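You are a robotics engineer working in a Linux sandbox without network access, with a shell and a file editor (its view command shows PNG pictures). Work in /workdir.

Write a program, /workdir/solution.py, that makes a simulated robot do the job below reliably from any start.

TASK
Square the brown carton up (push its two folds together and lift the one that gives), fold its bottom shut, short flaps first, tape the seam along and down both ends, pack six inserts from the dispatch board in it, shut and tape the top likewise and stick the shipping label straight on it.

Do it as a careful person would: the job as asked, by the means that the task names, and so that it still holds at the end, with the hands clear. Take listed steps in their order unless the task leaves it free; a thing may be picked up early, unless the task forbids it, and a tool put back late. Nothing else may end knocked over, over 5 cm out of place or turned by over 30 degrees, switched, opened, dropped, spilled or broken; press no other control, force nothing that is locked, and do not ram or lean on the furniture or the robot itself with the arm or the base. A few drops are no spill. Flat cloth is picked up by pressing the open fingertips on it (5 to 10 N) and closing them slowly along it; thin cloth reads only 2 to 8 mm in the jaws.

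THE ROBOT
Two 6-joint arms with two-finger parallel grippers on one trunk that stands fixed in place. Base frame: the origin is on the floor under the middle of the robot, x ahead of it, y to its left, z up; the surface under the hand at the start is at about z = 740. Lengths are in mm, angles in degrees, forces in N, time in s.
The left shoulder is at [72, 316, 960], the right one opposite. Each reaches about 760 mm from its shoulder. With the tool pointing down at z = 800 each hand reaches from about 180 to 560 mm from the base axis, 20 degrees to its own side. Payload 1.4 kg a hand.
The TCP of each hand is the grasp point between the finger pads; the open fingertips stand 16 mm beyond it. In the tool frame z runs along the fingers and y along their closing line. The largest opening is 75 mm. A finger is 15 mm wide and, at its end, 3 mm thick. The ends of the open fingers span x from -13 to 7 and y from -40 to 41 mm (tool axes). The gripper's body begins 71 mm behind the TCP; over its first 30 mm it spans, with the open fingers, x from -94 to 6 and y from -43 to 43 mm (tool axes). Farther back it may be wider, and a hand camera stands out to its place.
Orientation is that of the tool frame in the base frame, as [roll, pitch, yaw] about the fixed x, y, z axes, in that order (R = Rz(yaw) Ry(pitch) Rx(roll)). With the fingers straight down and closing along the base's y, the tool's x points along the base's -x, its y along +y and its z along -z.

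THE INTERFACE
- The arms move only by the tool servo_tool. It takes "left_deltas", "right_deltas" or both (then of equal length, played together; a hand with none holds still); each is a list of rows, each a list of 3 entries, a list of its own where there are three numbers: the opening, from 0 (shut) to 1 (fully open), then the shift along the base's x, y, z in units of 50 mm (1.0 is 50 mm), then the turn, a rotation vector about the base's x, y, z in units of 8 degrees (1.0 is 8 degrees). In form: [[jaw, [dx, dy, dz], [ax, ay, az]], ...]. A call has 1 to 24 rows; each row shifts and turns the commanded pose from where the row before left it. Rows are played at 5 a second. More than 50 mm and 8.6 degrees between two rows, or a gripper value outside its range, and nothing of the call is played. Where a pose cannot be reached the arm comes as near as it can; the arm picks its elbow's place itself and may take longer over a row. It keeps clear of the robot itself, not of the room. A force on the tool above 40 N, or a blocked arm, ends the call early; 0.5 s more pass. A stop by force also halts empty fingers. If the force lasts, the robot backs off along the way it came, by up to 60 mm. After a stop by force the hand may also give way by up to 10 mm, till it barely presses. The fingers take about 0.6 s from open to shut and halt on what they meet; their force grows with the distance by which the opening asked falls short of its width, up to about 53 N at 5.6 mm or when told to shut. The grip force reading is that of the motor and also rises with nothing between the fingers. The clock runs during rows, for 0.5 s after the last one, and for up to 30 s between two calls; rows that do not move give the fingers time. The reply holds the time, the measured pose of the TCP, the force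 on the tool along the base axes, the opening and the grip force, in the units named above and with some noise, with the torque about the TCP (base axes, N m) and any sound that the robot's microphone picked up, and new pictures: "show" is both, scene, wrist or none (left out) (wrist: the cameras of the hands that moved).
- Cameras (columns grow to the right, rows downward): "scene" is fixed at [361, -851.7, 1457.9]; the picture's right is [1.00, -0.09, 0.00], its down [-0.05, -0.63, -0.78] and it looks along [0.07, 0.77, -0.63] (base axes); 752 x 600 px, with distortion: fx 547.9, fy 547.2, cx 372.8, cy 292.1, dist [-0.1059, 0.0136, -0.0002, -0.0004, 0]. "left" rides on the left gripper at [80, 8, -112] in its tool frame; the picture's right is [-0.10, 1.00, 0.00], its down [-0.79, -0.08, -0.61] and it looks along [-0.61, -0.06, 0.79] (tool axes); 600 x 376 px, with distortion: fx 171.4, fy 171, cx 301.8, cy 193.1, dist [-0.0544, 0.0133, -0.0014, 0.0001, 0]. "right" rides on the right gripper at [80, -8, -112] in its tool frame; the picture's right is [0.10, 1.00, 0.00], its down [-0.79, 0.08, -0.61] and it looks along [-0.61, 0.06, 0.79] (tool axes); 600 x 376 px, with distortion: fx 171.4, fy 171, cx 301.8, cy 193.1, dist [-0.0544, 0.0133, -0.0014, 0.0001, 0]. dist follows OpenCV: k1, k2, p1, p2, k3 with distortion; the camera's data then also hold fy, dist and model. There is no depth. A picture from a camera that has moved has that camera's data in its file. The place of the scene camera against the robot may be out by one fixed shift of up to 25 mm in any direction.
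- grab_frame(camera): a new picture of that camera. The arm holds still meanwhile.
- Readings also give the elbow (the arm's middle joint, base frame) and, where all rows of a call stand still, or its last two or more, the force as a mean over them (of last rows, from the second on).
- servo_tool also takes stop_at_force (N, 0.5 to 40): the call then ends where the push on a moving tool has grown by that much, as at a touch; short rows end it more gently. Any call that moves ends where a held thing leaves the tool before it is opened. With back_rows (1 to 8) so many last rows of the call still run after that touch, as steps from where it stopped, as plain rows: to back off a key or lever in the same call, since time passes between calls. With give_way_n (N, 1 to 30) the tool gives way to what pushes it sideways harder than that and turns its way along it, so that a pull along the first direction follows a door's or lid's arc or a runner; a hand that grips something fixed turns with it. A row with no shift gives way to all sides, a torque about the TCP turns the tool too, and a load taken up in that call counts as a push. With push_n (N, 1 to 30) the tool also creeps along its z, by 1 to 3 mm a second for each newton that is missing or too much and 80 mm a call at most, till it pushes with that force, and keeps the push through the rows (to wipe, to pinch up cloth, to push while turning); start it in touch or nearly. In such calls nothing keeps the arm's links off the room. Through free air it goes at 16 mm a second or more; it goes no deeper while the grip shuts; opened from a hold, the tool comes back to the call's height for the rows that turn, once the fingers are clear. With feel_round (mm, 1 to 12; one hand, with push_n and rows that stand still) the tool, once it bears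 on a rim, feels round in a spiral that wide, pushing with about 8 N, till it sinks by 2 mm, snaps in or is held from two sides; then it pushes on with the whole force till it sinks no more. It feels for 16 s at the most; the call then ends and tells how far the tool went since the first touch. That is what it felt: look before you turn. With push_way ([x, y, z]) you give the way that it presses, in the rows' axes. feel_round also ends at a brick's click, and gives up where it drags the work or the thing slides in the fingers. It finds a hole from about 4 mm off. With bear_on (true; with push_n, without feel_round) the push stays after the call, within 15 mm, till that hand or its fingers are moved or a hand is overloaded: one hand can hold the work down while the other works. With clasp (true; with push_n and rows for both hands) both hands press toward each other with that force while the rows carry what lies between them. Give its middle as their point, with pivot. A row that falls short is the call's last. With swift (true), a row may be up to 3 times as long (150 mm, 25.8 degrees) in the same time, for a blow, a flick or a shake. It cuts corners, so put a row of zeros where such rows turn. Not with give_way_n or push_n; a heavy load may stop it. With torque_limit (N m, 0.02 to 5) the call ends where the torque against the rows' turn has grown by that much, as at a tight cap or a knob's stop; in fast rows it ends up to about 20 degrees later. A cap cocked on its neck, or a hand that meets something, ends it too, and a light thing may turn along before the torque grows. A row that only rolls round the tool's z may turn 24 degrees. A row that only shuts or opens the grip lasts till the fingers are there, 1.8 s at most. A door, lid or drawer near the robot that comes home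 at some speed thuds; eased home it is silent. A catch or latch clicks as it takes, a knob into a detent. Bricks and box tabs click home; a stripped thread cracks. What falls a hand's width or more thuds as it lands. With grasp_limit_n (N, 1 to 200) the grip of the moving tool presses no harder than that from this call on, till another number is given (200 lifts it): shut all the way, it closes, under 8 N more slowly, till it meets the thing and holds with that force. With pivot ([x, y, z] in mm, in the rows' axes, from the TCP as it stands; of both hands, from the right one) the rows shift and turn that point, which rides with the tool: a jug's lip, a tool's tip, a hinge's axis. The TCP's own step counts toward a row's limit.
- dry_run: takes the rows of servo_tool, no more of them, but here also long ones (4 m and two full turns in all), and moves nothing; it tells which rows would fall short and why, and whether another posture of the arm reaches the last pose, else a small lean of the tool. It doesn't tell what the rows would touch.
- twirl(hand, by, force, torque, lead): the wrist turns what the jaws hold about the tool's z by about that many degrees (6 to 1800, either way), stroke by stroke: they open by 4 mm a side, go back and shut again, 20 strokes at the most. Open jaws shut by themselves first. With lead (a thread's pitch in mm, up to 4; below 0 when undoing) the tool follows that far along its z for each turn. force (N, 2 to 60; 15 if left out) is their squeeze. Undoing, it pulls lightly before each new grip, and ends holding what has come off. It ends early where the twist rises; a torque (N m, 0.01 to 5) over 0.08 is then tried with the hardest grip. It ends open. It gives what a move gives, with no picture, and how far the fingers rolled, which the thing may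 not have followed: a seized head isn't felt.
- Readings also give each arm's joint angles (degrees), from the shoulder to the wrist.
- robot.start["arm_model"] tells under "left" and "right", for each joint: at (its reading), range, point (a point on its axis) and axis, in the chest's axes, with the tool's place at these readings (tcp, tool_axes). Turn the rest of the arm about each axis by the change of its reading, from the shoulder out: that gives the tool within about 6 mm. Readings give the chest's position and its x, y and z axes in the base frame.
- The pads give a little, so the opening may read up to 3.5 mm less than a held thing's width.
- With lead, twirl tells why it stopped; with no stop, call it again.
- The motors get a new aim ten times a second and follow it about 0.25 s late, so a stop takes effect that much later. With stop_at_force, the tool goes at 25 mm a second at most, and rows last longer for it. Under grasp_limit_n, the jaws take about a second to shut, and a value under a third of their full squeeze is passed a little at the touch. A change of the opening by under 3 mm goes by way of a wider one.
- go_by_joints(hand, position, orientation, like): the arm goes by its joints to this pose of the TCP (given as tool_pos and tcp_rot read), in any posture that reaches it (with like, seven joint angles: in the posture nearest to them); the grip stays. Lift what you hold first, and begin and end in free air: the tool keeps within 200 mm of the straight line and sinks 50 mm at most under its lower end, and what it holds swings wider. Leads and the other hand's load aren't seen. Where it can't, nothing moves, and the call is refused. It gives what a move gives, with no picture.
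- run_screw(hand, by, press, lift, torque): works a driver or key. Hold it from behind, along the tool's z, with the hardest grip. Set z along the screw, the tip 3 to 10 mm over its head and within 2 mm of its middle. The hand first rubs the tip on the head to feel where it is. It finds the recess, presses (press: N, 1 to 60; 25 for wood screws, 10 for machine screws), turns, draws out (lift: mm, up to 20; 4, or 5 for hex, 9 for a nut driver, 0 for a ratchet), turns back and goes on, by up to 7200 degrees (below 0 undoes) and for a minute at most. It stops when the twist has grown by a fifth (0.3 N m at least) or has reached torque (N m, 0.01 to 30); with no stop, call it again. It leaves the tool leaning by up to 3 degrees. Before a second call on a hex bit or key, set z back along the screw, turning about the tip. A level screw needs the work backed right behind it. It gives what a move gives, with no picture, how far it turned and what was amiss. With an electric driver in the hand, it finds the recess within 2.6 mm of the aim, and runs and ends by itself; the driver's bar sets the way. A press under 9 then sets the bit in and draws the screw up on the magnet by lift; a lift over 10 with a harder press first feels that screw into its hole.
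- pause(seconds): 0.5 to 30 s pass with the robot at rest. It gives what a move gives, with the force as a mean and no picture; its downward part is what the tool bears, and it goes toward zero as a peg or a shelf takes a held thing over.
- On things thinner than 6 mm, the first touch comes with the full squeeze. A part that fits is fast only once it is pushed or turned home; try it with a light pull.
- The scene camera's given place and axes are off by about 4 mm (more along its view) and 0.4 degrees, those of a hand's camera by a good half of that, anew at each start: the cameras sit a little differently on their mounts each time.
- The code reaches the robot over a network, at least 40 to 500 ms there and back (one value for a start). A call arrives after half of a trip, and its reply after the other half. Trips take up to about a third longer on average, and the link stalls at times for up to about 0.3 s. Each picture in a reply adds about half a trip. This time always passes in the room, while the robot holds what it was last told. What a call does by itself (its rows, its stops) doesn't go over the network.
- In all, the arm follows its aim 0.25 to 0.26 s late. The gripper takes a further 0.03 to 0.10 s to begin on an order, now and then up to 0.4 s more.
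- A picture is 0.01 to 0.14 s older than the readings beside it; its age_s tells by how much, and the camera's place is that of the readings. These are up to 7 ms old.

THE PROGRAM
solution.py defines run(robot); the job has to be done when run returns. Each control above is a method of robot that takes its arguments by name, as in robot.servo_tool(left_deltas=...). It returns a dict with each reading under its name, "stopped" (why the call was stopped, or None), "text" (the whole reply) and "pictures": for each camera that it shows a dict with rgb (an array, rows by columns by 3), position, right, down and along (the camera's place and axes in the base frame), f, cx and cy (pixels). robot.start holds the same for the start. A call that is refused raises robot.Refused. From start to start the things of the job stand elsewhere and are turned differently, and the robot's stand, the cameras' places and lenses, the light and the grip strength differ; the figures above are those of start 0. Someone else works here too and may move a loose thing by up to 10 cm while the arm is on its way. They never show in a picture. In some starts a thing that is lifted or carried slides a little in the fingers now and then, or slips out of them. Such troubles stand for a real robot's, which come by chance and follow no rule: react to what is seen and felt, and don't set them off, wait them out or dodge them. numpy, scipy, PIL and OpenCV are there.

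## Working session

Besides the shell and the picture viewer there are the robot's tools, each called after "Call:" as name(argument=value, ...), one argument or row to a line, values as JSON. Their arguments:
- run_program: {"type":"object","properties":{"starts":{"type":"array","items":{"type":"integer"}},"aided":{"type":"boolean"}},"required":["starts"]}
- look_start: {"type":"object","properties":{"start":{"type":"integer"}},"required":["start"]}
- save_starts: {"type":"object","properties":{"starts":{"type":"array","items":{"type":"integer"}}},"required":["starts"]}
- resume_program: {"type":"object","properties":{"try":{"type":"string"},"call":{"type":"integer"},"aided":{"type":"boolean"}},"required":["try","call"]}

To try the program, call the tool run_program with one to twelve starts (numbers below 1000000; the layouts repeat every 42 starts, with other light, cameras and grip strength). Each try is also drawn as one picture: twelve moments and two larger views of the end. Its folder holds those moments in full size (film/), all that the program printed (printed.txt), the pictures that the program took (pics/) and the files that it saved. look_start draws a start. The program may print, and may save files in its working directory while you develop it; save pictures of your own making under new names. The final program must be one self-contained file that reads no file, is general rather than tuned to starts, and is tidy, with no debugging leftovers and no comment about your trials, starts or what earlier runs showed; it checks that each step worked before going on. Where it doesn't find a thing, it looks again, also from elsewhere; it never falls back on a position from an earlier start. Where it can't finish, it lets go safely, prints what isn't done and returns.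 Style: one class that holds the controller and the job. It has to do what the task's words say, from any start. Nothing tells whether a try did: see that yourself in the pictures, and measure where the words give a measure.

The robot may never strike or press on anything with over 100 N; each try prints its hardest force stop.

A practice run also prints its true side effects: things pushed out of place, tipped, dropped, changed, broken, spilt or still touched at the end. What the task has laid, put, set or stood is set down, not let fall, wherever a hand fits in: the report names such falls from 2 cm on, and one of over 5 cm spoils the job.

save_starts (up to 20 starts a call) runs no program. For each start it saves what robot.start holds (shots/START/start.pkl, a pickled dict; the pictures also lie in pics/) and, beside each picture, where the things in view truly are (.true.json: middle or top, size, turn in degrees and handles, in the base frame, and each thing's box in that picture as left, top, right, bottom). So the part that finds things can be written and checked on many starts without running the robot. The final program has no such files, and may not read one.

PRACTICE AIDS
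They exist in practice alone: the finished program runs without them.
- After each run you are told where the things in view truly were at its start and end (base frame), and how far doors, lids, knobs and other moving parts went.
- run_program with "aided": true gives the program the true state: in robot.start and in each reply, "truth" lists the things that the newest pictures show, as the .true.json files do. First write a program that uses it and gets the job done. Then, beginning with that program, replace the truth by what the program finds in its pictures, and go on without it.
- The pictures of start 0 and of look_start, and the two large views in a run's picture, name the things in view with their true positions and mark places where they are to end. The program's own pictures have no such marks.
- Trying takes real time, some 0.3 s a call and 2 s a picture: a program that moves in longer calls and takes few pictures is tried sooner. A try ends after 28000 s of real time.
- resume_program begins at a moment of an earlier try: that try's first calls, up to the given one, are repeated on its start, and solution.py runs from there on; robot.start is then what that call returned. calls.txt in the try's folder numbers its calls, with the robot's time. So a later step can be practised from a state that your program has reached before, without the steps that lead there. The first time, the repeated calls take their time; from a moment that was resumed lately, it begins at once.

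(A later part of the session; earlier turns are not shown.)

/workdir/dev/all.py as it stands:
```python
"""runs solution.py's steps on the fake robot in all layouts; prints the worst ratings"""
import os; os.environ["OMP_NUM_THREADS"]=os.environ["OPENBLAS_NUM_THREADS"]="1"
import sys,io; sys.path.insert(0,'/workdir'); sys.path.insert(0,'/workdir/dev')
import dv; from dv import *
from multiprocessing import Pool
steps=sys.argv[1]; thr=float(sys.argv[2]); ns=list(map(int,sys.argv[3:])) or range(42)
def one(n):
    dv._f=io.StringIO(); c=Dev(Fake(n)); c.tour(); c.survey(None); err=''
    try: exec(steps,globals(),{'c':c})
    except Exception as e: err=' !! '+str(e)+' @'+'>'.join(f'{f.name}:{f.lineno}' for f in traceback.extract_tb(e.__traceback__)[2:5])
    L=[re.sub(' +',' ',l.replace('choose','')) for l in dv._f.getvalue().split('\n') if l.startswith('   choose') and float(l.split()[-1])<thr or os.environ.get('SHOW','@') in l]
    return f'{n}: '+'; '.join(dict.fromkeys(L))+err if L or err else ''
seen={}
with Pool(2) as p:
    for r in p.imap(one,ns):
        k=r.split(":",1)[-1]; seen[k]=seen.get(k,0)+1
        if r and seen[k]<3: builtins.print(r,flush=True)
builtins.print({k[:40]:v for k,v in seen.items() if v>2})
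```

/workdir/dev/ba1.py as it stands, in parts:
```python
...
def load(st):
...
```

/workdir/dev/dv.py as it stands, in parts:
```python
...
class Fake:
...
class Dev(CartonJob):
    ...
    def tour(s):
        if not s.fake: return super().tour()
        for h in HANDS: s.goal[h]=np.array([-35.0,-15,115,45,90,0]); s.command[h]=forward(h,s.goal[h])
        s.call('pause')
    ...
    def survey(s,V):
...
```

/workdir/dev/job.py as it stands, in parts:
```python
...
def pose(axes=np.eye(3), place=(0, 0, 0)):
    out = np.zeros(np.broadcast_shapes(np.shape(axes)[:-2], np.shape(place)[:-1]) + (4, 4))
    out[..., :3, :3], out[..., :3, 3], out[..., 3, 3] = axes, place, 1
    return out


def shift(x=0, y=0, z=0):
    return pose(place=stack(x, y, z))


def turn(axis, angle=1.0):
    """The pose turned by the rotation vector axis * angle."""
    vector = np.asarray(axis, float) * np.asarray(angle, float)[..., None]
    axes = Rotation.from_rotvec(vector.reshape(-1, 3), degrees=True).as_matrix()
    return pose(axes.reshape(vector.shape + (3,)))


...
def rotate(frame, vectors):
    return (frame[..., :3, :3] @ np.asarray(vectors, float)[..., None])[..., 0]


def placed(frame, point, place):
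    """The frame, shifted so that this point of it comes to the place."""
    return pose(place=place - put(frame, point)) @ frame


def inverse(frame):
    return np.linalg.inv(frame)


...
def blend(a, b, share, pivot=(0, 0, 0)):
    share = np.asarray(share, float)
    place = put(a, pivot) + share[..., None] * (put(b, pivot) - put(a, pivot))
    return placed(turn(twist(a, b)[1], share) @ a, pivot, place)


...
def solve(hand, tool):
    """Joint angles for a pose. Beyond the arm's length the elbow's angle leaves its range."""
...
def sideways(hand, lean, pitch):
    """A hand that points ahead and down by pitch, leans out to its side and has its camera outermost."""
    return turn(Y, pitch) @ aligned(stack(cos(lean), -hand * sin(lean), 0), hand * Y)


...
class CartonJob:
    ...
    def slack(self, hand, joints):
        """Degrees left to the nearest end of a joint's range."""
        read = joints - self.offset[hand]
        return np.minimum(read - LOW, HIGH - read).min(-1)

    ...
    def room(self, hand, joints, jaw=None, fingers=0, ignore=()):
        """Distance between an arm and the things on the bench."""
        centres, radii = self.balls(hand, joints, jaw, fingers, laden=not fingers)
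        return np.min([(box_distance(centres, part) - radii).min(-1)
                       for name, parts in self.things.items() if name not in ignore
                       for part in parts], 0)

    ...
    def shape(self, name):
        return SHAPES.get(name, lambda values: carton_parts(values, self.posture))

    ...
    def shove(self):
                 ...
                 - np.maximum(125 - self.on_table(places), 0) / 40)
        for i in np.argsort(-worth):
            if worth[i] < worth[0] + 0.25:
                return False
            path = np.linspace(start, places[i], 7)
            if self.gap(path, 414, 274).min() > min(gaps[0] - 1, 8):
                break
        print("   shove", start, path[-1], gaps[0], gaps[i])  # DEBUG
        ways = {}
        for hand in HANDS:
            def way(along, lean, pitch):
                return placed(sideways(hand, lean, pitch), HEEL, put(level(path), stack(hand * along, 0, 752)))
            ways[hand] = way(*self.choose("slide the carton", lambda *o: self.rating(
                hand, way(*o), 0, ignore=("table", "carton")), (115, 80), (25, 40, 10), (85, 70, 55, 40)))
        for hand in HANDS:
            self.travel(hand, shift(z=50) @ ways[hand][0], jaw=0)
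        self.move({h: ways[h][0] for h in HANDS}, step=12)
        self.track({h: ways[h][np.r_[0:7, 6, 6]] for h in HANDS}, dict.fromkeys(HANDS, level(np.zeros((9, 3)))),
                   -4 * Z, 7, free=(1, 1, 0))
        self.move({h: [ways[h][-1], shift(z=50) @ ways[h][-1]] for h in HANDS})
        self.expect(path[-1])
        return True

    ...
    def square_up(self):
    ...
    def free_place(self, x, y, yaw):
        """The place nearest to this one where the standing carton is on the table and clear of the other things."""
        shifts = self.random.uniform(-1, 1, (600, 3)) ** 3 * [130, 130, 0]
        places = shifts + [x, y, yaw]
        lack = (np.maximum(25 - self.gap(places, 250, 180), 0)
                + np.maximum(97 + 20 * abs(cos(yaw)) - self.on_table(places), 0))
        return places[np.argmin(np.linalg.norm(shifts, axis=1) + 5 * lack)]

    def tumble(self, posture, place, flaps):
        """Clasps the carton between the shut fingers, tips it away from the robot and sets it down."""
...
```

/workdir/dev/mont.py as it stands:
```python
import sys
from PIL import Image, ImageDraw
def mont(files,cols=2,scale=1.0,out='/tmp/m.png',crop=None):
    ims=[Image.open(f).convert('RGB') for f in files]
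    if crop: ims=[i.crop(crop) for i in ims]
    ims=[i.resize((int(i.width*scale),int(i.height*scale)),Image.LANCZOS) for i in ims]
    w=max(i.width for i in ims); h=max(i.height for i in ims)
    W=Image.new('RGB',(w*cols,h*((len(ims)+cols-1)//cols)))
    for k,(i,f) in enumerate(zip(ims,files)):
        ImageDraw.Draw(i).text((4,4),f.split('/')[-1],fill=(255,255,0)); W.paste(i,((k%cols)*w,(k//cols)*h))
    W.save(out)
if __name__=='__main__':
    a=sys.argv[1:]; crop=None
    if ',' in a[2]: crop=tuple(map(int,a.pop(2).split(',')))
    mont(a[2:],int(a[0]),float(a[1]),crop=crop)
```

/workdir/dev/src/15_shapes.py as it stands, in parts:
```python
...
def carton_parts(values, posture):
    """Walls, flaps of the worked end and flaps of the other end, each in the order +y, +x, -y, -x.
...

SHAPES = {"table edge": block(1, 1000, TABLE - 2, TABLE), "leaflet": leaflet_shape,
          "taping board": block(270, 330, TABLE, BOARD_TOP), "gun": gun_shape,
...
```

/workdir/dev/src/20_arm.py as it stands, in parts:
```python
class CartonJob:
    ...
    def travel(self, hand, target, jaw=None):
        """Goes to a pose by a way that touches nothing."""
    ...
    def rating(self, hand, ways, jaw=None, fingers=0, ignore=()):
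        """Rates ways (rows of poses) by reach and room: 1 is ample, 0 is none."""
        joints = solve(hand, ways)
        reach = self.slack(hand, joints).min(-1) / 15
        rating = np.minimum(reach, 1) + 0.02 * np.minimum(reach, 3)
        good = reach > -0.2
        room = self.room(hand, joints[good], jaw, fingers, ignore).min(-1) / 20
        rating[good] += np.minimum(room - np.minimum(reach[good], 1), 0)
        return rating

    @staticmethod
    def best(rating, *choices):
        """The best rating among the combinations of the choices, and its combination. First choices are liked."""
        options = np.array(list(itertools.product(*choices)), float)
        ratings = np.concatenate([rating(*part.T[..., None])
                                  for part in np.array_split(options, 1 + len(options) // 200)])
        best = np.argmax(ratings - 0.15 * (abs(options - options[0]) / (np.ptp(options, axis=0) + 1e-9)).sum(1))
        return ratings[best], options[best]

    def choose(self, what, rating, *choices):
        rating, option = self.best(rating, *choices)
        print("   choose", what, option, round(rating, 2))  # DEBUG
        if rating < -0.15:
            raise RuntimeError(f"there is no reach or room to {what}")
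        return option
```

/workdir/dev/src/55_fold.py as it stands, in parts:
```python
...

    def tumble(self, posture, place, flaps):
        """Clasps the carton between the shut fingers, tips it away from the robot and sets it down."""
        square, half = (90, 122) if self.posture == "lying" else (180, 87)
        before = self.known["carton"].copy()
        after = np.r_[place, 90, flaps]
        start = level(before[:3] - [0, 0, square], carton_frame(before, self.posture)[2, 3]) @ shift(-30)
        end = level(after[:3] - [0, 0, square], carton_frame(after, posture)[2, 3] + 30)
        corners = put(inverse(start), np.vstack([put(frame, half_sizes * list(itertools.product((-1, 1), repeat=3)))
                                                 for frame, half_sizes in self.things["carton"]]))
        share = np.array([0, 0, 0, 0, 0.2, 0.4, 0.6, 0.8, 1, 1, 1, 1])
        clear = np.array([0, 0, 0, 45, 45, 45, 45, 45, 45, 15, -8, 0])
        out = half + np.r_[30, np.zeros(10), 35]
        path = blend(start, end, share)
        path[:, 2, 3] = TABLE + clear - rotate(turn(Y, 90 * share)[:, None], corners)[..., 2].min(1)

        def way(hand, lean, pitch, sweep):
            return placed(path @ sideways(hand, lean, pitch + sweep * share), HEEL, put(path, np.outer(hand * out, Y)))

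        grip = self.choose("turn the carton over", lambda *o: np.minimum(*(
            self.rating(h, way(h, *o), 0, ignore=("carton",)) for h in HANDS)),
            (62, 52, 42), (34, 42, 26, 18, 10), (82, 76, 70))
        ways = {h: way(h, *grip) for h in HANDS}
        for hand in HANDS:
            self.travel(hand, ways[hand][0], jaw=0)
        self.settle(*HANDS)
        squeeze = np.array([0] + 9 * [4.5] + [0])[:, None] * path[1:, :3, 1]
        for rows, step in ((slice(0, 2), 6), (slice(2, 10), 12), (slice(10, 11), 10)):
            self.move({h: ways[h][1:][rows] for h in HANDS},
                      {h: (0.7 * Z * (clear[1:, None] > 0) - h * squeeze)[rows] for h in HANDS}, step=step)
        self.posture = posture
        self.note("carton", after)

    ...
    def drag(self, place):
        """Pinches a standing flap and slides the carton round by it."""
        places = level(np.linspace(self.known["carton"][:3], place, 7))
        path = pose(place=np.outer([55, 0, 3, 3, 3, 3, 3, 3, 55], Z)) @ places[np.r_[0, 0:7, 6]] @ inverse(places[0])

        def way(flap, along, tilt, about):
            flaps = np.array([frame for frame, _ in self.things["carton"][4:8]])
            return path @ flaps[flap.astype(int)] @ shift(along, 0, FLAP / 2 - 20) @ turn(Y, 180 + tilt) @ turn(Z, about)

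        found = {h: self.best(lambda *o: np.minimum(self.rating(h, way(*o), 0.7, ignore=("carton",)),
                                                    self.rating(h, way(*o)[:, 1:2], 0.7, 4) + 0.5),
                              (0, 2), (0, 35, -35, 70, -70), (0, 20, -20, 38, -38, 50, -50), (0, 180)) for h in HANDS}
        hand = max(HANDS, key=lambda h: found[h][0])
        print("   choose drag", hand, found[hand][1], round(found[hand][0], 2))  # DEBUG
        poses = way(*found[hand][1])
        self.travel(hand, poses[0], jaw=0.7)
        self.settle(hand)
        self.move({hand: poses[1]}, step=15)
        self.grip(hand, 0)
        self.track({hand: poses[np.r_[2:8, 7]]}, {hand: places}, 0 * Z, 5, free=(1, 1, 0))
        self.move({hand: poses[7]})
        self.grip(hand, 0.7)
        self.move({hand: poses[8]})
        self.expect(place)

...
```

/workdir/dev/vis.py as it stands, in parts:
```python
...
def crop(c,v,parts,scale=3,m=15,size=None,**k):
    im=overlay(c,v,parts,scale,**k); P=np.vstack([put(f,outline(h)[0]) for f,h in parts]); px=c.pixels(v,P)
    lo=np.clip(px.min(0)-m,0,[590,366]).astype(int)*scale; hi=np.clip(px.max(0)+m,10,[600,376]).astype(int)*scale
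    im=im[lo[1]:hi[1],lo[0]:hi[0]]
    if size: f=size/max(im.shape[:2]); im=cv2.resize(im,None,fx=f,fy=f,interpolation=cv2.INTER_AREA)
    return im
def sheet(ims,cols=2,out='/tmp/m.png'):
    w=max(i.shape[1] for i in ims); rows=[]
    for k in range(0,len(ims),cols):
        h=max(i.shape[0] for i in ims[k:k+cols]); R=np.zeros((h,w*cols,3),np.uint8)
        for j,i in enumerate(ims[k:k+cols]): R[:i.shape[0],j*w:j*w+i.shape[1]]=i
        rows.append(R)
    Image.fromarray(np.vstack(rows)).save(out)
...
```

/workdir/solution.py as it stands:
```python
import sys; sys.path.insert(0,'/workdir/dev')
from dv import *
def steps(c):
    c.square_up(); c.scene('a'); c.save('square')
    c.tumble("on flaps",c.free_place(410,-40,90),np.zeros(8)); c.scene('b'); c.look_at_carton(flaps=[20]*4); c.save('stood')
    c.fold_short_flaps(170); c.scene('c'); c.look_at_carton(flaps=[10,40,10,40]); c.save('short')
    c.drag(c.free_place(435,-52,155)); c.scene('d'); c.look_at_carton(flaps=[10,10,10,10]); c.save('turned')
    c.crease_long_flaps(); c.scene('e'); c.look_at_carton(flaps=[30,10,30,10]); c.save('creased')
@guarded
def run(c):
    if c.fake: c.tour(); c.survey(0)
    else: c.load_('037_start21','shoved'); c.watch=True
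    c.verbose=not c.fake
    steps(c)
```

```bash
cd /workdir; python3 - <<'E'
p='dev/src/55_fold.py'; s=open(p).read()
a=s.index('        def way(hand, lean, pitch, sweep'); b=s.index('        for hand in HANDS:\n            self.travel(hand, ways[hand][0], jaw=0)')
s=s[:a]+'''        ways = {}
        for hand in HANDS:
            def way(lean, pitch, roll):
                return placed(path @ sideways(hand, lean, pitch + 82 * share) @ turn(Z, hand * roll),
                              TIP + np.multiply.outer(cos(roll), HEEL - TIP), put(path, np.outer(hand * out, Y)))

            ways[hand] = way(*self.choose("turn the carton over", lambda *o: self.touching(hand, way(*o), 0, 1),
                                          (55, 62, 47, 40, 33), (34, 42, 26, 18, 10), (0, 30, -30, 60, -60, 90, -90)))
'''+s[b:]
s=s.replace('''self.best(lambda *o: np.minimum(self.rating(h, way(*o), 0.7, ignore=("carton",)),
                                                    self.rating(h, way(*o)[:, 1:2], 0.7, 4) + 0.5),
''','''self.best(lambda *o: self.touching(h, way(*o), 0.7, 1),
''')
open(p,'w').write(s)
p='dev/src/20_arm.py'; s=open(p).read()
s=s.replace('''    @staticmethod
    def best(''','''    def touching(self, hand, ways, jaw, row):
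        """Rates ways on which the fingertips move the carton, which they meet in this row."""
        return np.minimum(self.rating(hand, ways, jaw, ignore=("carton",)),
                          self.rating(hand, ways[:, row:row + 1], jaw, fingers=4) + 0.5)

    @staticmethod
    def best(''')
open(p,'w').write(s)
E
bash dev/build; python3 dev/all.py "import solution; solution.steps(c)" 0.45 | sed 's/lift the fold [^;]*;//'
```

```text
0:  turn the carton over [ 33. 18. -90.] 0.36
1:  turn the carton over [55. 26. 0.] 0.16
2:    turn the carton over [ 40. 18. -90.] 0.11
3:    turn the carton over [55. 26. 0.] 0.11
4:    turn the carton over [ 47. 18. -90.] 0.38
5:  turn the carton over [ 55. 26. -90.] 0.09
6:  turn the carton over [ 62. 18. -30.] 0.35
7:  turn the carton over [ 55. 26. -90.] 0.08
8:  turn the carton over [55. 26. 0.] 0.16
9:  turn the carton over [55. 26. 0.] 0.11
10:  turn the carton over [ 55. 26. -90.] 0.23
11:  turn the carton over [ 47. 18. -90.] 0.38
12:  turn the carton over [ 55. 26. -90.] 0.08
13:  stop the fold [ 9. 0. 18. -10.] 0.22;    turn the carton over [ 62. 26. -90.] 0.39
14:    turn the carton over [ 47. 26. -90.] -0.04
15:  turn the carton over [ 55. 26. -90.] 0.26
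16:  turn the carton over [55. 26. 0.] 0.06
17:  lift the fold [ 9. 0. -15. 0.] 0.15
18:  turn the carton over [ 40. 18. -90.] 0.29
20:  turn the carton over [55. 26. 0.] 0.06
22:  turn the carton over [ 47. 26. -90.] 0.31
24:  turn the carton over [ 47. 18. -90.] 0.29
25:  turn the carton over [ 47. 18. -90.] 0.39
27:  turn the carton over [55. 18. 0.] 0.14
30:  turn the carton over [ 55. 18. -90.] 0.21
31:    turn the carton over [ 55. 26. -90.] -0.01
33:  turn the carton over [ 55. 18. -90.] 0.22
34:    turn the carton over [ 40. 18. -90.] 0.23
35:  stop the fold [ 16. 30. 38. -20.] 0.44;    turn the carton over [ 55. 18. -90.] 0.21
36:  turn the carton over [55. 26. 0.] 0.08
37:    turn the carton over [ 40. 18. -90.] 0.21
38:  turn the carton over [ 33. 18. -90.] 0.31
41:    turn the carton over [ 47. 18. -90.] 0.38
{'  turn the carton over [55. 26. 0.] 0.16': 5, '  turn the carton over [ 55. 26. -90.] 0': 3, '  turn the carton over [55. 26. 0.] 0.06': 3, '': 4}
```

```bash
cd /workdir; cut -c1-190 runs/014_start0/log.txt | head -30; cat > /tmp/t.py <<'E'
import sys,io; sys.path.insert(0,'/workdir/dev')
import dv; from dv import *
P=builtins.print
for n in (1,16,5,14):
    dv._f=io.StringIO(); c=Dev(Fake(n)); c.tour(); c.survey(0); c.square_up()
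    pl=c.free_place(410,-40,90); P(n,c.known['carton'][:3],pl,'edge',c.known['table edge'],'gun',c.known['gun'])
    old=c.choose; hs=[1,-1]
    def ch(what,rating,*o):
        r=old(what,rating,*o); R=[]; t=c.touching
        c.touching=lambda h,w,*a:(R.append((h,w)),0)[1]; rating(*r[:,None,None]); del c.touching
        h,w=R[0]; q=solve(h,w[0]); P('  ',h,r,'slack',c.slack(h,q).round(),'j4',q[:,3].round(),'room',c.room(h,q,0,0,('carton',)).round()[:4],c.room(h,q[1],0,4).round())
        return r
    c.choose=ch
    try: c.tumble('on flaps',pl,np.zeros(8))
    except Exception as e: P(e)
E
python3 /tmp/t.py
```

```text
    backW=86 leftB=0 leftW=94 rightB=-0 rightT=-0 rightW=94 False [391.0, -28.0, 828.0] [('blue tape gun', {'centre': [433.0, -357.0, 777.0], 'yaw': 3.0, 'tilt': 0, 'foot_top_z': [748.0, 806
    backW=86 leftB=0 leftW=94 rightB=-0 rightT=-0 rightW=94 False [391.0, -28.0, 828.0] [('blue tape gun', {'centre': [433.0, -357.0, 777.0], 'yaw': 3.0, 'tilt': 0, 'foot_top_z': [748.0, 806
[87] beside t=141.9 | l p[414.7 143.1 834.7] e[-0.4  0.1  1.9] a0.4 F[0.6 0.9 2.1] o0.0 | r p[ 401.5 -192.9  834.5] e[-2.  -1.7  1.7] a0.3 F[ 1.  -2.2  2. ] o0.0  
[88] clasped t=144.5 | l p[412.6 116.5 840.8] e[ 4.3 11.2 -0.8] a2.7 F[-0.2  5.1  2.3] o0.0 | r p[ 404.9 -166.2  842.3] e[  5.8 -12.1   1.9] a2.2 F[-0.1 -5.8  2.8] o0.0  
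    backB=0 backW=89 frontB=0 leftB=0 leftT=0 leftW=91 rightB=-0 rightT=-0 rightW=91 False [391.0, -28.0, 828.0] []
[90] turn t=146.7 | l p[414.8 115.8 886.9] e[ 6.7 10.5 -5. ] a2.6 F[ 1.5  3.5 -3.3] o0.0 | r p[ 406.5 -166.3  887.9] e[  7.5 -12.2  -2.8] a2.8 F[ 1.4 -5.1 -4. ] o0.0  
    backB=0 backW=94 leftB=0 leftT=0 leftW=86 rightB=-0 rightT=-0 rightW=86 ([409.0, -18.0, 779.0], -91.0, 16) [391.0, -28.0, 828.0] []
[92] turn t=149.0 | l p[411.2 115.5 938.6] e[  8.   10.1 -13.2] a4.0 F[-0.8  2.4 -1.8] o0.0 | r p[ 402.5 -167.   939.2] e[  8.2 -12.9 -11.8] a4.0 F[-0.3 -3.4 -2.5] o0.0  
    backW=96 leftB=0 leftT=0 leftW=84 rightB=-0 rightT=-0 rightW=84 ([344.0, -15.0, 841.0], -90.0, 47) [377.0, -14.0, 933.0] []
[94] turn t=151.7 | l p[397.8 116.5 976.3] e[ 4.7 10.7 -9.5] a4.7 F[-4.2  1.5 -2.1] o0.0 | r p[ 389.3 -167.1  975.8] e[  4.9 -12.8  -9.5] a5.3 F[-3.1 -2.  -1.8] o0.0  
    backW=96 leftB=0 leftT=0 leftW=84 rightB=-0 rightT=-0 rightW=84 ([307.0, -18.0, 894.0], -89.0, 62) [363.0, -13.0, 974.0] []
[96] turn t=154.4 | l p[380.4 117.6 976. ] e[-2.8 11.3 -9.3] a4.5 F[-5.3  2.4 -2.2] o0.0 | r p[ 372.4 -165.3  976.3] e[ -2.3 -10.6  -8.6] a4.2 F[-4.5 -1.2 -1.2] o0.0  
    backW=97 leftB=0 leftT=0 leftW=83 rightB=-0 rightT=-0 rightW=83 ([291.0, -19.0, 891.0], -87.0, 64) [350.0, -12.0, 969.0] []
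[98] turn t=155.9 | l p[378.7 117.8 956. ] e[-4.6 11.5 -9.3] a4.4 F[-4.9  0.7 -1.6] o0.0 | r p[ 371.6 -165.5  956.2] e[ -3.3 -10.7  -8.6] a4.2 F[-4.7 -1.6 -1.9] o0.0  
    backW=97 leftB=0 leftT=0 leftW=83 rightB=-0 rightT=-0 rightW=83 ([289.0, -20.0, 872.0], -87.0, 65) [349.0, -12.0, 948.0] []
[100] down t=159.1 | l p[403.5 116.1 909.3] e[-4.  10.7  8.8] a2.4 F[-3.7  2.6  3.3] o0.0 | r p[ 395.5 -165.8  905.9] e[ -3.5 -11.8   5.9] a2.5 F[-4.2 -3.7  4.7] o0.0  
    backW=93 leftB=0 leftT=0 leftW=87 rightB=-0 rightT=-0 rightW=87 ([291.0, -24.0, 876.0], -88.0, 90) [378.0, -20.0, 921.0] []
[102] released t=161.6 | l p[413.6 144.3 902.4] e[ 3.9 -3.9  1.1] a0.9 F[ 1.9 -0.4 -0.6] o0.0 | r p[ 401.8 -191.6  902.4] e[4.2 4.5 1.1] a0.9 F[1.6 0.4 0.1] o0.0  
    backW=93 leftB=0 leftT=0 leftW=87 rightB=-0 rightT=-0 rightW=87 ([292.0, -24.0, 876.0], -88.0, 90) [379.0, -20.0, 921.0] []
    backW=93 leftB=0 leftT=0 leftW=87 rightB=-0 rightT=-0 rightW=87 ([292.0, -24.0, 876.0], -88.0, 90) [379.0, -20.0, 921.0] []
== checkpoint stood call 105 t 182.9 real 107
1 [412.4 -58.8  90.6] [410. -40.  90.] edge [285.   0.   0.] gun [ 483.8 -339.3    5. ]
   1 [ 62.  34. -90.] slack [22. 19. 19. 25. 34. 30. 27. 24. 15. 21. 22. 13.] j4 [-65. -68. -68. -55. -19.  10.  33.  54.  72.  66.  63.  74.] room [26. 26. 26. 71.] 15.0
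   -1 [55. 26.  0.] slack [11.  5.  5.  8. 24. 25. 26. 18.  2.  8. 13.  4.] j4 [-68. -82. -82. -63.  -8.  25.  50.  69.  85.  79.  74.  83.] room [10. 11. 11. 48.] 11.0
16 [418.7 -61.6  90. ] [410. -40.  90.] edge [185.   0.   0.] gun [ 389.4 -338.3    1. ]
   1 [ 47.  26. -90.] slack [12. 12. 12. 19. 34. 50. 45. 30. 12. 18. 22. 15.] j4 [-75. -75. -75. -59. -18.  12.  37.  57.  75.  69.  65.  72.] room [25. 25. 25. 70.] 9.0
   -1 [55. 26.  0.] slack [12.  5.  5.  9. 24. 25. 26. 18.  2.  8. 13.  4.] j4 [-68. -82. -82. -63.  -8.  25.  50.  69.  85.  79.  74.  83.] room [ 2.  1.  1. 46.] 1.0
5 [383.9  34.9  88.8] [410.  -31.4  90. ] edge [235.   0.   0.] gun [ 432.5 -259.2   12. ]
   1 [ 62.  34. -30.] slack [15. 11. 11. 12. 24. 26. 25. 24. 13. 18. 21. 11.] j4 [-40. -60. -60. -41.  -1.  25.  45.  61.  74.  69.  64.  76.] room [18. 18. 18. 63.] 14.0
   -1 [ 55.  26. -90.] slack [ 3.  1.  1. 10. 26. 36. 32. 23.  3.  9. 13.  4.] j4 [-84. -86. -86. -66. -20.  13.  40.  64.  84.  78.  74.  83.] room [14. 19. 19. 58.] 13.0
14 [438.4 -24.8  87. ] [410. -40.  90.] edge [235.   0.   0.] gun [ 430.3 -295.    -1. ]
   1 [ 55.  26. -90.] slack [24. 20. 20. 27. 37. 36. 34. 32. 18. 24. 28. 19.] j4 [-63. -67. -67. -54. -16.  14.  36.  54.  69.  63.  59.  68.] room [19. 19. 19. 64.] 13.0
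   -1 [ 47.  26. -90.] slack [15. 15. 15. 16. 33. 42. 39. 17. -1.  5. 10.  3.] j4 [-69. -72. -72. -55. -10.  22.  48.  70.  88.  82.  77.  84.] room [ 9. 17. 17. 51.] 9.0
```

```bash
cd /workdir; python3 - <<'E'
p='dev/src/55_fold.py'; s=open(p).read()
a=s.index('    def tumble('); b=s.index('        for hand in HANDS:\n            self.travel(hand, ways[hand][0], jaw=0)')
s=s[:a]+'''    def tumble(self, posture, place, flaps):
        """Clasps the carton on the near side of its balance point, so that it swings over as it is lifted."""
        square, half = (90, 122) if self.posture == "lying" else (180, 87)
        before, after = self.known["carton"], np.r_[place, 90, flaps]
        start = pose(place=balance(self.things["carton"])) @ turn(Z, before[2] - square) @ shift(-32, 0, -2)
        end = pose(place=balance(carton_parts(after, posture))) @ turn(Z, after[2] - square)
        corners = put(inverse(start), np.vstack([put(frame, sizes * list(itertools.product((-1, 1), repeat=3)))
                                                 for frame, sizes in self.things["carton"]]))
        share = np.array([0, 0, 0, 0, 0.2, 0.4, 0.6, 0.8, 1, 1, 1, 1])
        clear = np.array([0, 0, 0, 35, 35, 35, 35, 35, 35, 15, -8, 0])
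        out = half + np.r_[30, np.zeros(10), 35]
        path = blend(start, end, share) @ shift(-0.6 * share * np.maximum(clear, 0))
        path[:, 2, 3] = TABLE + clear - rotate(turn(Y, 90 * share)[:, None], corners)[..., 2].min(1)
        ways = {}
        for hand in HANDS:
            def way(lean, pitch, sweep, roll):
                return placed(path @ sideways(hand, lean, pitch + sweep * share) @ turn(Z, hand * roll),
                              TIP + np.multiply.outer(cos(roll), HEEL - TIP), put(path, np.outer(hand * out, Y)))

            ways[hand] = way(*self.choose("turn the carton over", lambda *o: self.touching(hand, way(*o), 0, 1),
                                          (55, 62, 45, 35), (42, 30, 54, 18), (60, 45), (0, 30, -30, -60, 60, -90)))
'''+s[b:]
open(p,'w').write(s)
p='dev/src/15_shapes.py'; s=open(p).read()
s=s.replace('''SHAPES = {''','''def balance(parts):
    """The centre of gravity of boxes of one material."""
    return np.average([frame[:3, 3] for frame, _ in parts], 0, [half.prod() for _, half in parts])


SHAPES = {''')
open(p,'w').write(s)
E
bash dev/build; python3 dev/all.py "import solution; solution.steps(c)" 0.45 | sed 's/lift the fold [^;]*;//'
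```

```text
2:  lift the fold [ 9. 0. -15. 0.] 0.09
3:  lift the fold [ 9. 0. -15. 0.] 0.44
4:  lift the fold [ 9. 0. -15. 0.] 0.19
13:  stop the fold [ 9. 0. 18. -10.] 0.22;  lift the fold [ 9. 0. -15. 0.] 0.38
14:  lift the fold [ 9. 0. -15. 0.] 0.2
17:  lift the fold [ 9. 0. -15. 0.] 0.15
31:  lift the fold [ 9. 0. -15. 0.] 0.4
34:  lift the fold [ 9. 0. -15. -20.] 0.27
35:  stop the fold [ 16. 30. 38. -20.] 0.44;  lift the fold [ 9. 0. -15. 0.] 0.1
37:  lift the fold [ 9. 0. -15. 0.] 0.25
41:  lift the fold [ 9. 0. -15. 0.] 0.05
{'': 31}
```

Call:
resume_program(
  try="037_start21",
  call=77,
  aided=true,
)

```text
start 21: the program ran to its end; ended at 340 s after 64 calls; force stops 0; side effects: pk carton back is still touched; pk carton left is still touched; picture: runs/039_start21/film.png
truly, at the start (base frame, mm): insert middle [332.0, 259.0, 765.0], turned 91.0 degrees; brown carton inside top [428.0, 14.0, 828.0], turned -116.0 degrees; insert middle [532.0, 349.0, 765.0], turned 90.0 degrees; insert middle [433.0, 263.0, 765.0], turned 92.0 degrees; insert middle [535.0, 267.0, 765.0], turned 93.0 degrees; insert middle [328.0, 341.0, 765.0], turned 93.0 degrees; insert middle [430.0, 345.0, 765.0], turned 94.0 degrees; shipping label middle [495.0, -529.0, 823.0], turned -91.0 degrees; brown carton back bottom flap middle [308.0, -117.0, 752.0], turned to 0.0 degrees (shut 90.0, open 0.0); brown carton front bottom flap middle [383.0, 36.0, 742.0], turned to 0.0 degrees (shut 90.0, open 0.0); brown carton right bottom flap middle [296.0, -150.0, 745.0], turned to -0.0 degrees (shut 90.0, open 0.0); brown carton left bottom flap middle [402.0, 65.0, 749.0], turned to 0.0 degrees (shut 90.0, open 0.0); brown carton back wall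 middle [393.0, -158.0, 752.0], turned to 178.0 degrees (shut 90.0, open 0.0); dispatch board middle [436.0, 304.0, 744.0], turned 92.0 degrees; brown carton right wall middle [377.0, -190.0, 745.0], turned to 2.0 degrees (shut 90.0, open 0.0); brown carton left wall middle [483.0, 26.0, 749.0], turned to 2.0 degrees (shut 90.0, open 0.0)
truly, at the end (base frame, mm): brown carton middle [426.0, -28.0, 742.0], turned -102.0 degrees; insert middle [332.0, 259.0, 765.0], turned 91.0 degrees; insert middle [532.0, 349.0, 765.0], turned 90.0 degrees; insert middle [433.0, 263.0, 765.0], turned 92.0 degrees; insert middle [535.0, 267.0, 765.0], turned 93.0 degrees; insert middle [328.0, 341.0, 765.0], turned 93.0 degrees; insert middle [430.0, 345.0, 765.0], turned 94.0 degrees; shipping label middle [495.0, -529.0, 823.0], turned -91.0 degrees; brown carton back wall middle [403.0, -136.0, 875.0], turned to 130.4 degrees (shut 90.0, open 0.0); brown carton left wall middle [439.0, 37.0, 810.0], turned to 49.6 degrees (shut 90.0, open 0.0); brown carton back top flap middle [495.0, -155.0, 875.0], turned to 0.0 degrees (shut 90.0, open 0.0); brown carton left top flap middle [527.0, 18.0, 809.0], turned to 1.3 degrees (shut 90.0, open 0.0); brown carton back bottom flap middle [312.0, -117.0, 875.0], turned to 0.2 degrees (shut 90.0, open 0.0); brown carton left bottom flap middle [351.0, 55.0, 810.0], turned to -0.4 degrees (shut 90.0, open 0.0); brown carton right wall middle [390.0, -201.0, 807.0], turned to 49.6 degrees (shut 90.0, open 0.0); brown carton right top flap middle [478.0, -219.0, 807.0], turned to 0.1 degrees (shut 90.0, open 0.0)
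truly, parts that move: brown carton back bottom flap turns from 90 (shut) to 0 (open) degrees: 0 at the start, 0 to 0.2 on the way, 0.2 at the end; brown carton front bottom flap turns from 90 (shut) to 0 (open) degrees: 0 at the start, 0 to 1 on the way, 0.9 at the end; brown carton right bottom flap turns from 90 (shut) to 0 (open) degrees: -0 at the start, -0 to 0.1 on the way, 0 at the end; brown carton left bottom flap turns from 90 (shut) to 0 (open) degrees: 0 at the start, -0.4 to 0 on the way, -0.4 at the end; brown carton back wall turns from 90 (shut) to 0 (open) degrees: 178 at the start, 59.2 to 178 on the way, 130.4 at the end; brown carton right wall turns from 90 (shut) to 0 (open) degrees: 2 at the start, 2 to 120.8 on the way, 49.6 at the end; brown carton left wall turns from 90 (shut) to 0 (open) degrees: 2 at the start, 2 to 120.8 on the way, 49.6 at the end; brown carton right top flap turns from 90 (shut) to 0 (open) degrees: 0.1 at the start, 0 to 0.1 on the way, 0.1 at the end
```

```bash
cd /workdir; bash dev/lg 190; ls runs/039_start21 | tr '\n' ' '
```

```text
# 039_start21
 look carton [419.9 -41.5 88.3 2.2 0 0 0 0 0 0 0 0] 0.46
 true [421.4 -42 747 88.5] bW=178 lW=2 rW=2 tilt False
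 choose stop the fold [16 0 18 0] 1.04
 choose lift the fold [16 0 -15 0] 1.03
[85] lift_fold:999 t=220 | l p[425.7 181.4 741.8] e[0.9 0.9 -1.8] F[0 0 0] o0 | r p[409.6 -266.9 740.3] e[3.7 1.5 0.3] F[0 0 0] o0
 true [421.4 -42 747 88.5] bW=178 lW=2 rW=2 tilt False
[87] lift_fold:1000 t=223 | l p[422.6 166.2 737.7] e[3.5 0.1 2.3] F[-0.1 -3 -2] o0 | r p[413.2 -248.5 738.2] e[0.5 -0.9 2.3] F[0.1 3 -2] o0
 true [421.9 -39 747 88.2] bW=178 lW=2 rW=2 tilt False
[89] lift_fold:1002 t=226 | l p[423.7 166.6 737.8] e[2.4 -0.3 2.2] F[-0.1 -4 -2] o0 | r p[409.4 -248 750.6] e[4.4 0.2 7] F[0.1 4 0.6] o0
 true [420.8 -38 752.5 87.8] bW=178 lW=2 rW=2 tilt False
[91] press:990 t=229 | l p[425.8 168.3 736.2] e[0.4 -2 3.8] F[-0.6 -21 -2.5] o0 | r p[412.5 -250.2 756.3] e[1.3 2.4 1.4] F[0.6 21 0.6] o0
 true [421.3 -38 755 88] bW=172 lW=8 rW=8 tilt False
[93] press:990 t=234 | l p[423.9 166.6 737.4] e[2.2 -0.3 2.6] F[-0.2 -6 -2.5] o0 | r p[414.7 -206.8 841.3] e[0.2 -3 2] F[0.2 6 0.6] o0
 true [422.3 -19.5 799 87.8] bW=140 lW=40 rW=40 tilt False
 span 415 388
[95] press:990 t=240 | l p[424.2 166.1 737.8] e[2 0.2 2.2] F[-0.1 -3 -2.5] o0 | r p[414.5 -80.8 907.7] e[4.3 1.2 -3.7] F[0.1 3 0.6] o0
 true [421.3 35 831 86.2] bW=86 lW=94 rW=94 tilt 1
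[97] lift_fold:1012 t=244 | l p[423.6 60.3 740.9] e[-0.6 1.1 1.1] F[-0.1 -3 -1] o0 | r p[411.4 -191.8 897] e[4.3 7.3 7] F[0 1 0] o0
 true [419.2 -70.6 830.5 86.2] bW=88 lW=92 rW=92 tilt 1
 choose bend the carton [0 0] 1.03
[99] lift_fold:1015 t=248 | l p[421.5 62.9 738] e[1.5 -1.5 4] F[0 0 -1] o0 | r p[416 -163.7 906.2] e[0.2 -0.6 4] F[0 1 0] o50
 true [421.8 -37.5 841.5 86.8] bW=82 lW=98 rW=98 tilt 7
[101] lift_fold:1016 t=252 | r p[415 -114.5 881.1] e[3.2 13.9 16.8] F[0.1 2 -4] o50
 true [422.6 -12.5 830 86.1] bW=59 lW=121 rW=121 tilt 5
 [103] ! ['heard: thud']
[103] lift_fold:1017 t=256 | l p[422.9 192.9 843.6] e[4 -1.6 8.4] F[0 0 0] o0
 true [430.6 59.8 825.5 83.8] lW=72 rW=72 tilt 0
 choose bend the carton [0 0] 1.03
[105] bend:1037 t=261 | r p[412.5 -63.5 840.7] e[7.5 25.5 13.3] F[0.1 2 -5] o49
 true [433.5 80.9 829 84] lW=87 rW=87 tilt 0
[108] bend:1039 t=270 | r p[415.5 -222.1 943.6] e[-1 -0.3 6.4] F[0 0 0] o50
 true [430.2 39.8 816 84.3] lW=58 rW=58 tilt 0
 look carton [424.6 -49.9 84.3 121.8 -2.4 -1.7 -0.2 -2.4 0 0 0 0] 0.36
 look wide carton [424.6 -49.9 84.3 121.8 -2.4 -1.7 -0.2 -2.4 0 0 0 0] 0.36
 look carton [424.3 -52.6 84.5 123.8 -2.8 1.7 -3 1.4 0 0 0 0] 0.36
 look wide carton [430.6 35.2 84.3 57.9 2.4 -3.5 1.6 3.9 0 0 0 0] 0.39
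 true [430.2 39.8 816 84.3] bW=122 lW=58 rW=58 tilt 0
 choose stop the fold [9 -30 18 10] 0.47
 choose lift the fold [16 0 -15 0] 1.02
[123] lift_fold:999 t=310 | l p[472.9 209.6 738.9] e[5 -1.1 2.8] F[0 0 0] o0 | r p[410.7 -147.5 880.8] e[1.5 -0.5 -2.8] F[0 0 0] o0
 true [430.2 39.8 816 84.3] bW=122 lW=58 rW=58 tilt 0
[125] lift_fold:1000 t=313 | l p[473.8 191.7 738.4] e[3.3 7.9 3.3] F[-0.3 -3 -2] o0 | r p[415.6 -123.6 880.4] e[-1.7 -8.6 -2.4] F[0.3 3 -2] o0
 true [428.8 34.7 820 84] bW=117 lW=63 rW=63 tilt 0
[127] lift_fold:1002 t=316 | l p[472.5 187.8 738.6] e[4.6 11.8 3.1] F[-0.4 -4 -2] o0 | r p[416.5 -114.2 884.3] e[-2.6 -17.9 -6.3] F[0.4 4 0.6] o0
 true [428.8 37.2 822.5 84.1] bW=112 lW=68 rW=68 tilt 0
[129] press:990 t=318 | l p[472.8 182.4 738.6] e[4.3 17.2 3.1] F[-0.5 -4.5 -2.5] o0 | r p[417.3 -111.9 885.1] e[-3.4 -20.2 -7.1] F[0.5 4.5 0.6] o0
 true [429.3 35.7 824 83.8] bW=109 lW=71 rW=71 tilt 0
[131] press:990 t=321 | l p[474 180.5 738.9] e[3 19.1 2.9] F[-0.5 -4.5 -2.5] o0 | r p[418.4 -110.3 886.3] e[-4.5 -21.9 -8.3] F[0.5 4.5 0.6] o0
 true [430.3 35.3 824.5 83.8] bW=108 lW=72 rW=72 tilt 0
 span 301 331
[133] press:990 t=326 | l p[473.5 180.2 738.7] e[3.6 19.4 3.1] F[-0.3 -3 -2.5] o0 | r p[423.5 -28.6 914.5] e[-0.6 -13.6 -10.5] F[0.3 3 0.6] o0
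 true [421 -9 817 82.1] bW=121 lW=59 rW=59 tilt 0
[135] lift_fold:1012 t=330 | l p[462.5 77.9 744.3] e[4.1 17.2 -0.6] F[-0.3 -3 -1] o0 | r p[413.7 -140.4 901.1] e[-1.3 -6.3 2.9] F[0.1 1 0] o0
 true [402.6 -85 812.5 79.4] bW=126 lW=54 rW=54 tilt 0
 choose bend the carton [0 0] 1.05
[137] lift_fold:1015 t=334 | l p[464.3 96.5 738.4] e[2.4 -1.4 5.3] F[0 0 -1] o0 | r p[414.4 -122.8 907.8] e[0 -3.8 2.4] F[0.1 1 0] o50
 true [400.7 -89.6 812 79.9] bW=127 lW=53 rW=53 tilt 0
[139] lift_fold:1016 t=338 | r p[417 -63.9 888.5] e[3.8 0.7 9.3] F[0.2 2 -4] o50
 true [401.3 -73.6 808.5 79.9] bW=130 lW=50 rW=50 tilt 0
'a'); c.save('square')
 ~~~~~~~~~~~^^
 File "/workdir/dev/job.py", line 1053, in square_up
 self.lift_fold(attempt)
 ~~~~~~~~~~~~~~^^^^^^^^^
 File "/workdir/dev/job.py", line 1017, in lift_fold
 self.move({LEFT: [pose(place=up * Z + away * inward) @ left[4] for away, up in ((40, 35), (130, 110))]})
 ~~~~~~~~~^^^^^^^^^^^^^^^^^^^^^^^^^^^^^^^^^^^^^^^^^^^^^^^^^^^^^^^^^^^^^^^^^^^^^^^^^^^^^^^^^^^^^^^^^^^^^^^
 File "/workdir/dev/dv.py", line 80, in move
 super().move(poses,*a,**k)
 ~~~~~~~~~~~~^^^^^^^^^^^^^^
 File "/workdir/dev/job.py", line 411, in move
 raise RuntimeError(f"the {NAME[hand]} hand cannot reach its work")
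RuntimeError: the left hand cannot reach its work
[140] died t=338 | l p[464.4 96.4 738.5] e[2.3 -1.3 5.3] F[0 0 -1] o0 | r p[417 -63.9 888.5] e[3.8 0.7 9.3] F[0.2 2 -4] o50
 true [401.3 -73.6 808.5 79.9] bW=130 lW=50 rW=50 tilt 0
== checkpoint died call 141 t 338.3 real 276
calls.txt died.pkl died_scene.png film film.png log.txt look0081.pk look0117.pk pics printed.txt solution.py w0085_scene.png w0087_scene.png w0089_scene.png w0091_scene.png w0093_scene.png w0095_scene.png w0097_scene.png w0099_scene.png w0101_scene.png w0103_scene.png w0105_scene.png w0108_scene.png w0123_scene.png w0125_scene.png w0127_scene.png w0129_scene.png w0131_scene.png w0133_scene.png w0135_scene.png w0137_scene.png w0139_scene.png 
```

```bash
cd /workdir/runs/039_start21; python3 ../../dev/mont.py 3 1.1 230,120,600,450 w0095_scene.png w0097_scene.png w0099_scene.png w0101_scene.png w0103_scene.png w0105_scene.png; cat ../007_start0/solution.py; cut -c1-160 ../007_start0/log.txt | tail -32
```

```text
import sys; sys.path.insert(0,'/workdir/dev')
from ctl import *
TIP=A([-3,0,16.])
def tip(R,p,t=TIP): return T(R,A(p,float)-R@t)
def run(robot):
    c=Ctl(robot); c.load('006_start0','up')
    # slide right
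    c.go(shift(c.cmd['left'],[0,-120,2]),shift(c.cmd['right'],[0,-120,0]),step=10,hold=1); c.log('slid'); c.snap('scene'); c.angles()
    # nest
    p=ap(c.cmd['right'],TIP)+[20,0,-12]; Rr=rot(X,35)@DOWN
    n=8; M0=c.cmd['right']; M1=tip(Rr,p,A([-3,-25,16.]))
    pl=ap(c.cmd['left'],TIP); ML=tip(rot(X,-55)@DOWN,pl+[0,0,2])
    c.play({'right':[lerp(M0,M1,(i+1)/n,TIP) for i in range(n)],'left':[lerp(c.cmd['left'],ML,(i+1)/n,TIP) for i in range(n)]},{'right':np.linspace(0,0.66,n)}); c.log('nest'); c.keep('a','scene','left','right'); c.angles()
    P0=c.cmd['right'].copy()
    def at(a,dz=0):
        t=np.radians(a); return shift(P0,[0,-170*np.cos(t),170*np.sin(t)-170+dz])
    for a in [100,110,118]:
        c.go(right=at(a,-8),step=8,hold=1); c.log(f'arc{a}'); c.snap('scene'); c.angles()
    c.save('nest')
    c.go(right=at(118,-25),step=8,hold=1); c.log(f'press'); c.snap('scene'); c.angles()
    c.go(left=shift(c.cmd['left'],[0,130,110]),step=20,hold=1); c.go(left=shift(c.cmd['left'],[-60,120,50]),step=30); c.log('left away'); c.keep('b','scene','left'); c.angles()
    for top in [130,145,160]:
        c.go(right=[at(a,-20) for a in range(118,top+1,3)],step=10,hold=1); c.log(f'arc{top}'); c.keep(f'c{top}','scene','left'); c.angles()
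        c.go(right=[at(a,-10) for a in range(top,100,-6)]+[at(95,0),at(85,5),at(75,20),at(65,40)],step=20,hold=1); c.log('released'); c.keep(f'r{top}','scene','left'); c.angles()
        c.save(f'rel{top}')
        if top<160: c.go(right=[at(a,-20) for a in range(75,118,6)],step=15)cut: ../007_start0/log.txt: No such file or directory
```

View /tmp/m.png

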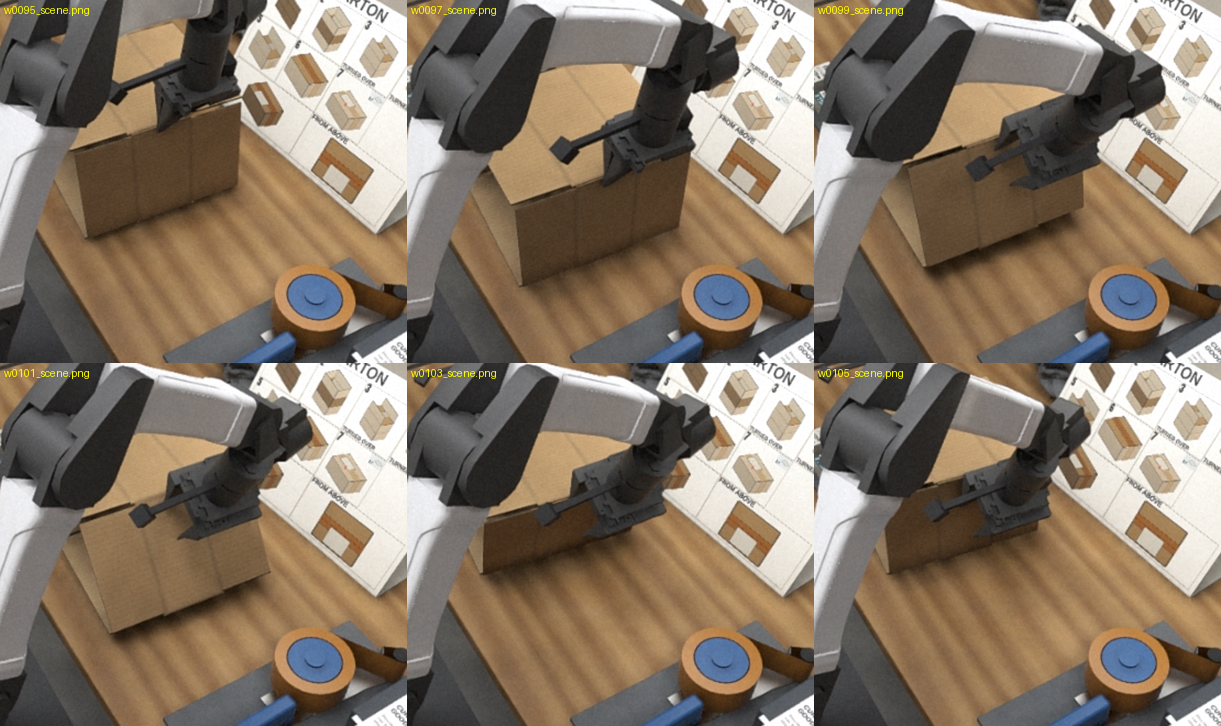

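```bash
cd /workdir; cat > dev/seelook.py <<'E'
import sys,glob; sys.path.insert(0,'/workdir/dev')
from vis import *
c=Dev(Fake(0)); ims=[]
for f in sys.argv[2:]:
    d=pickle.load(open(f,'rb')); c.posture=d['posture']; parts=c.shape(d['name'])(d['got'])
    for v in d['views'][:int(sys.argv[1])]: ims.append(crop(c,v,parts,3,size=420,m=25))
sheet(ims,min(3,len(ims)))
E
python3 dev/seelook.py 6 runs/039_start21/look0117.pk runs/039_start21/look0081.pk
```

```text
(no output)
```

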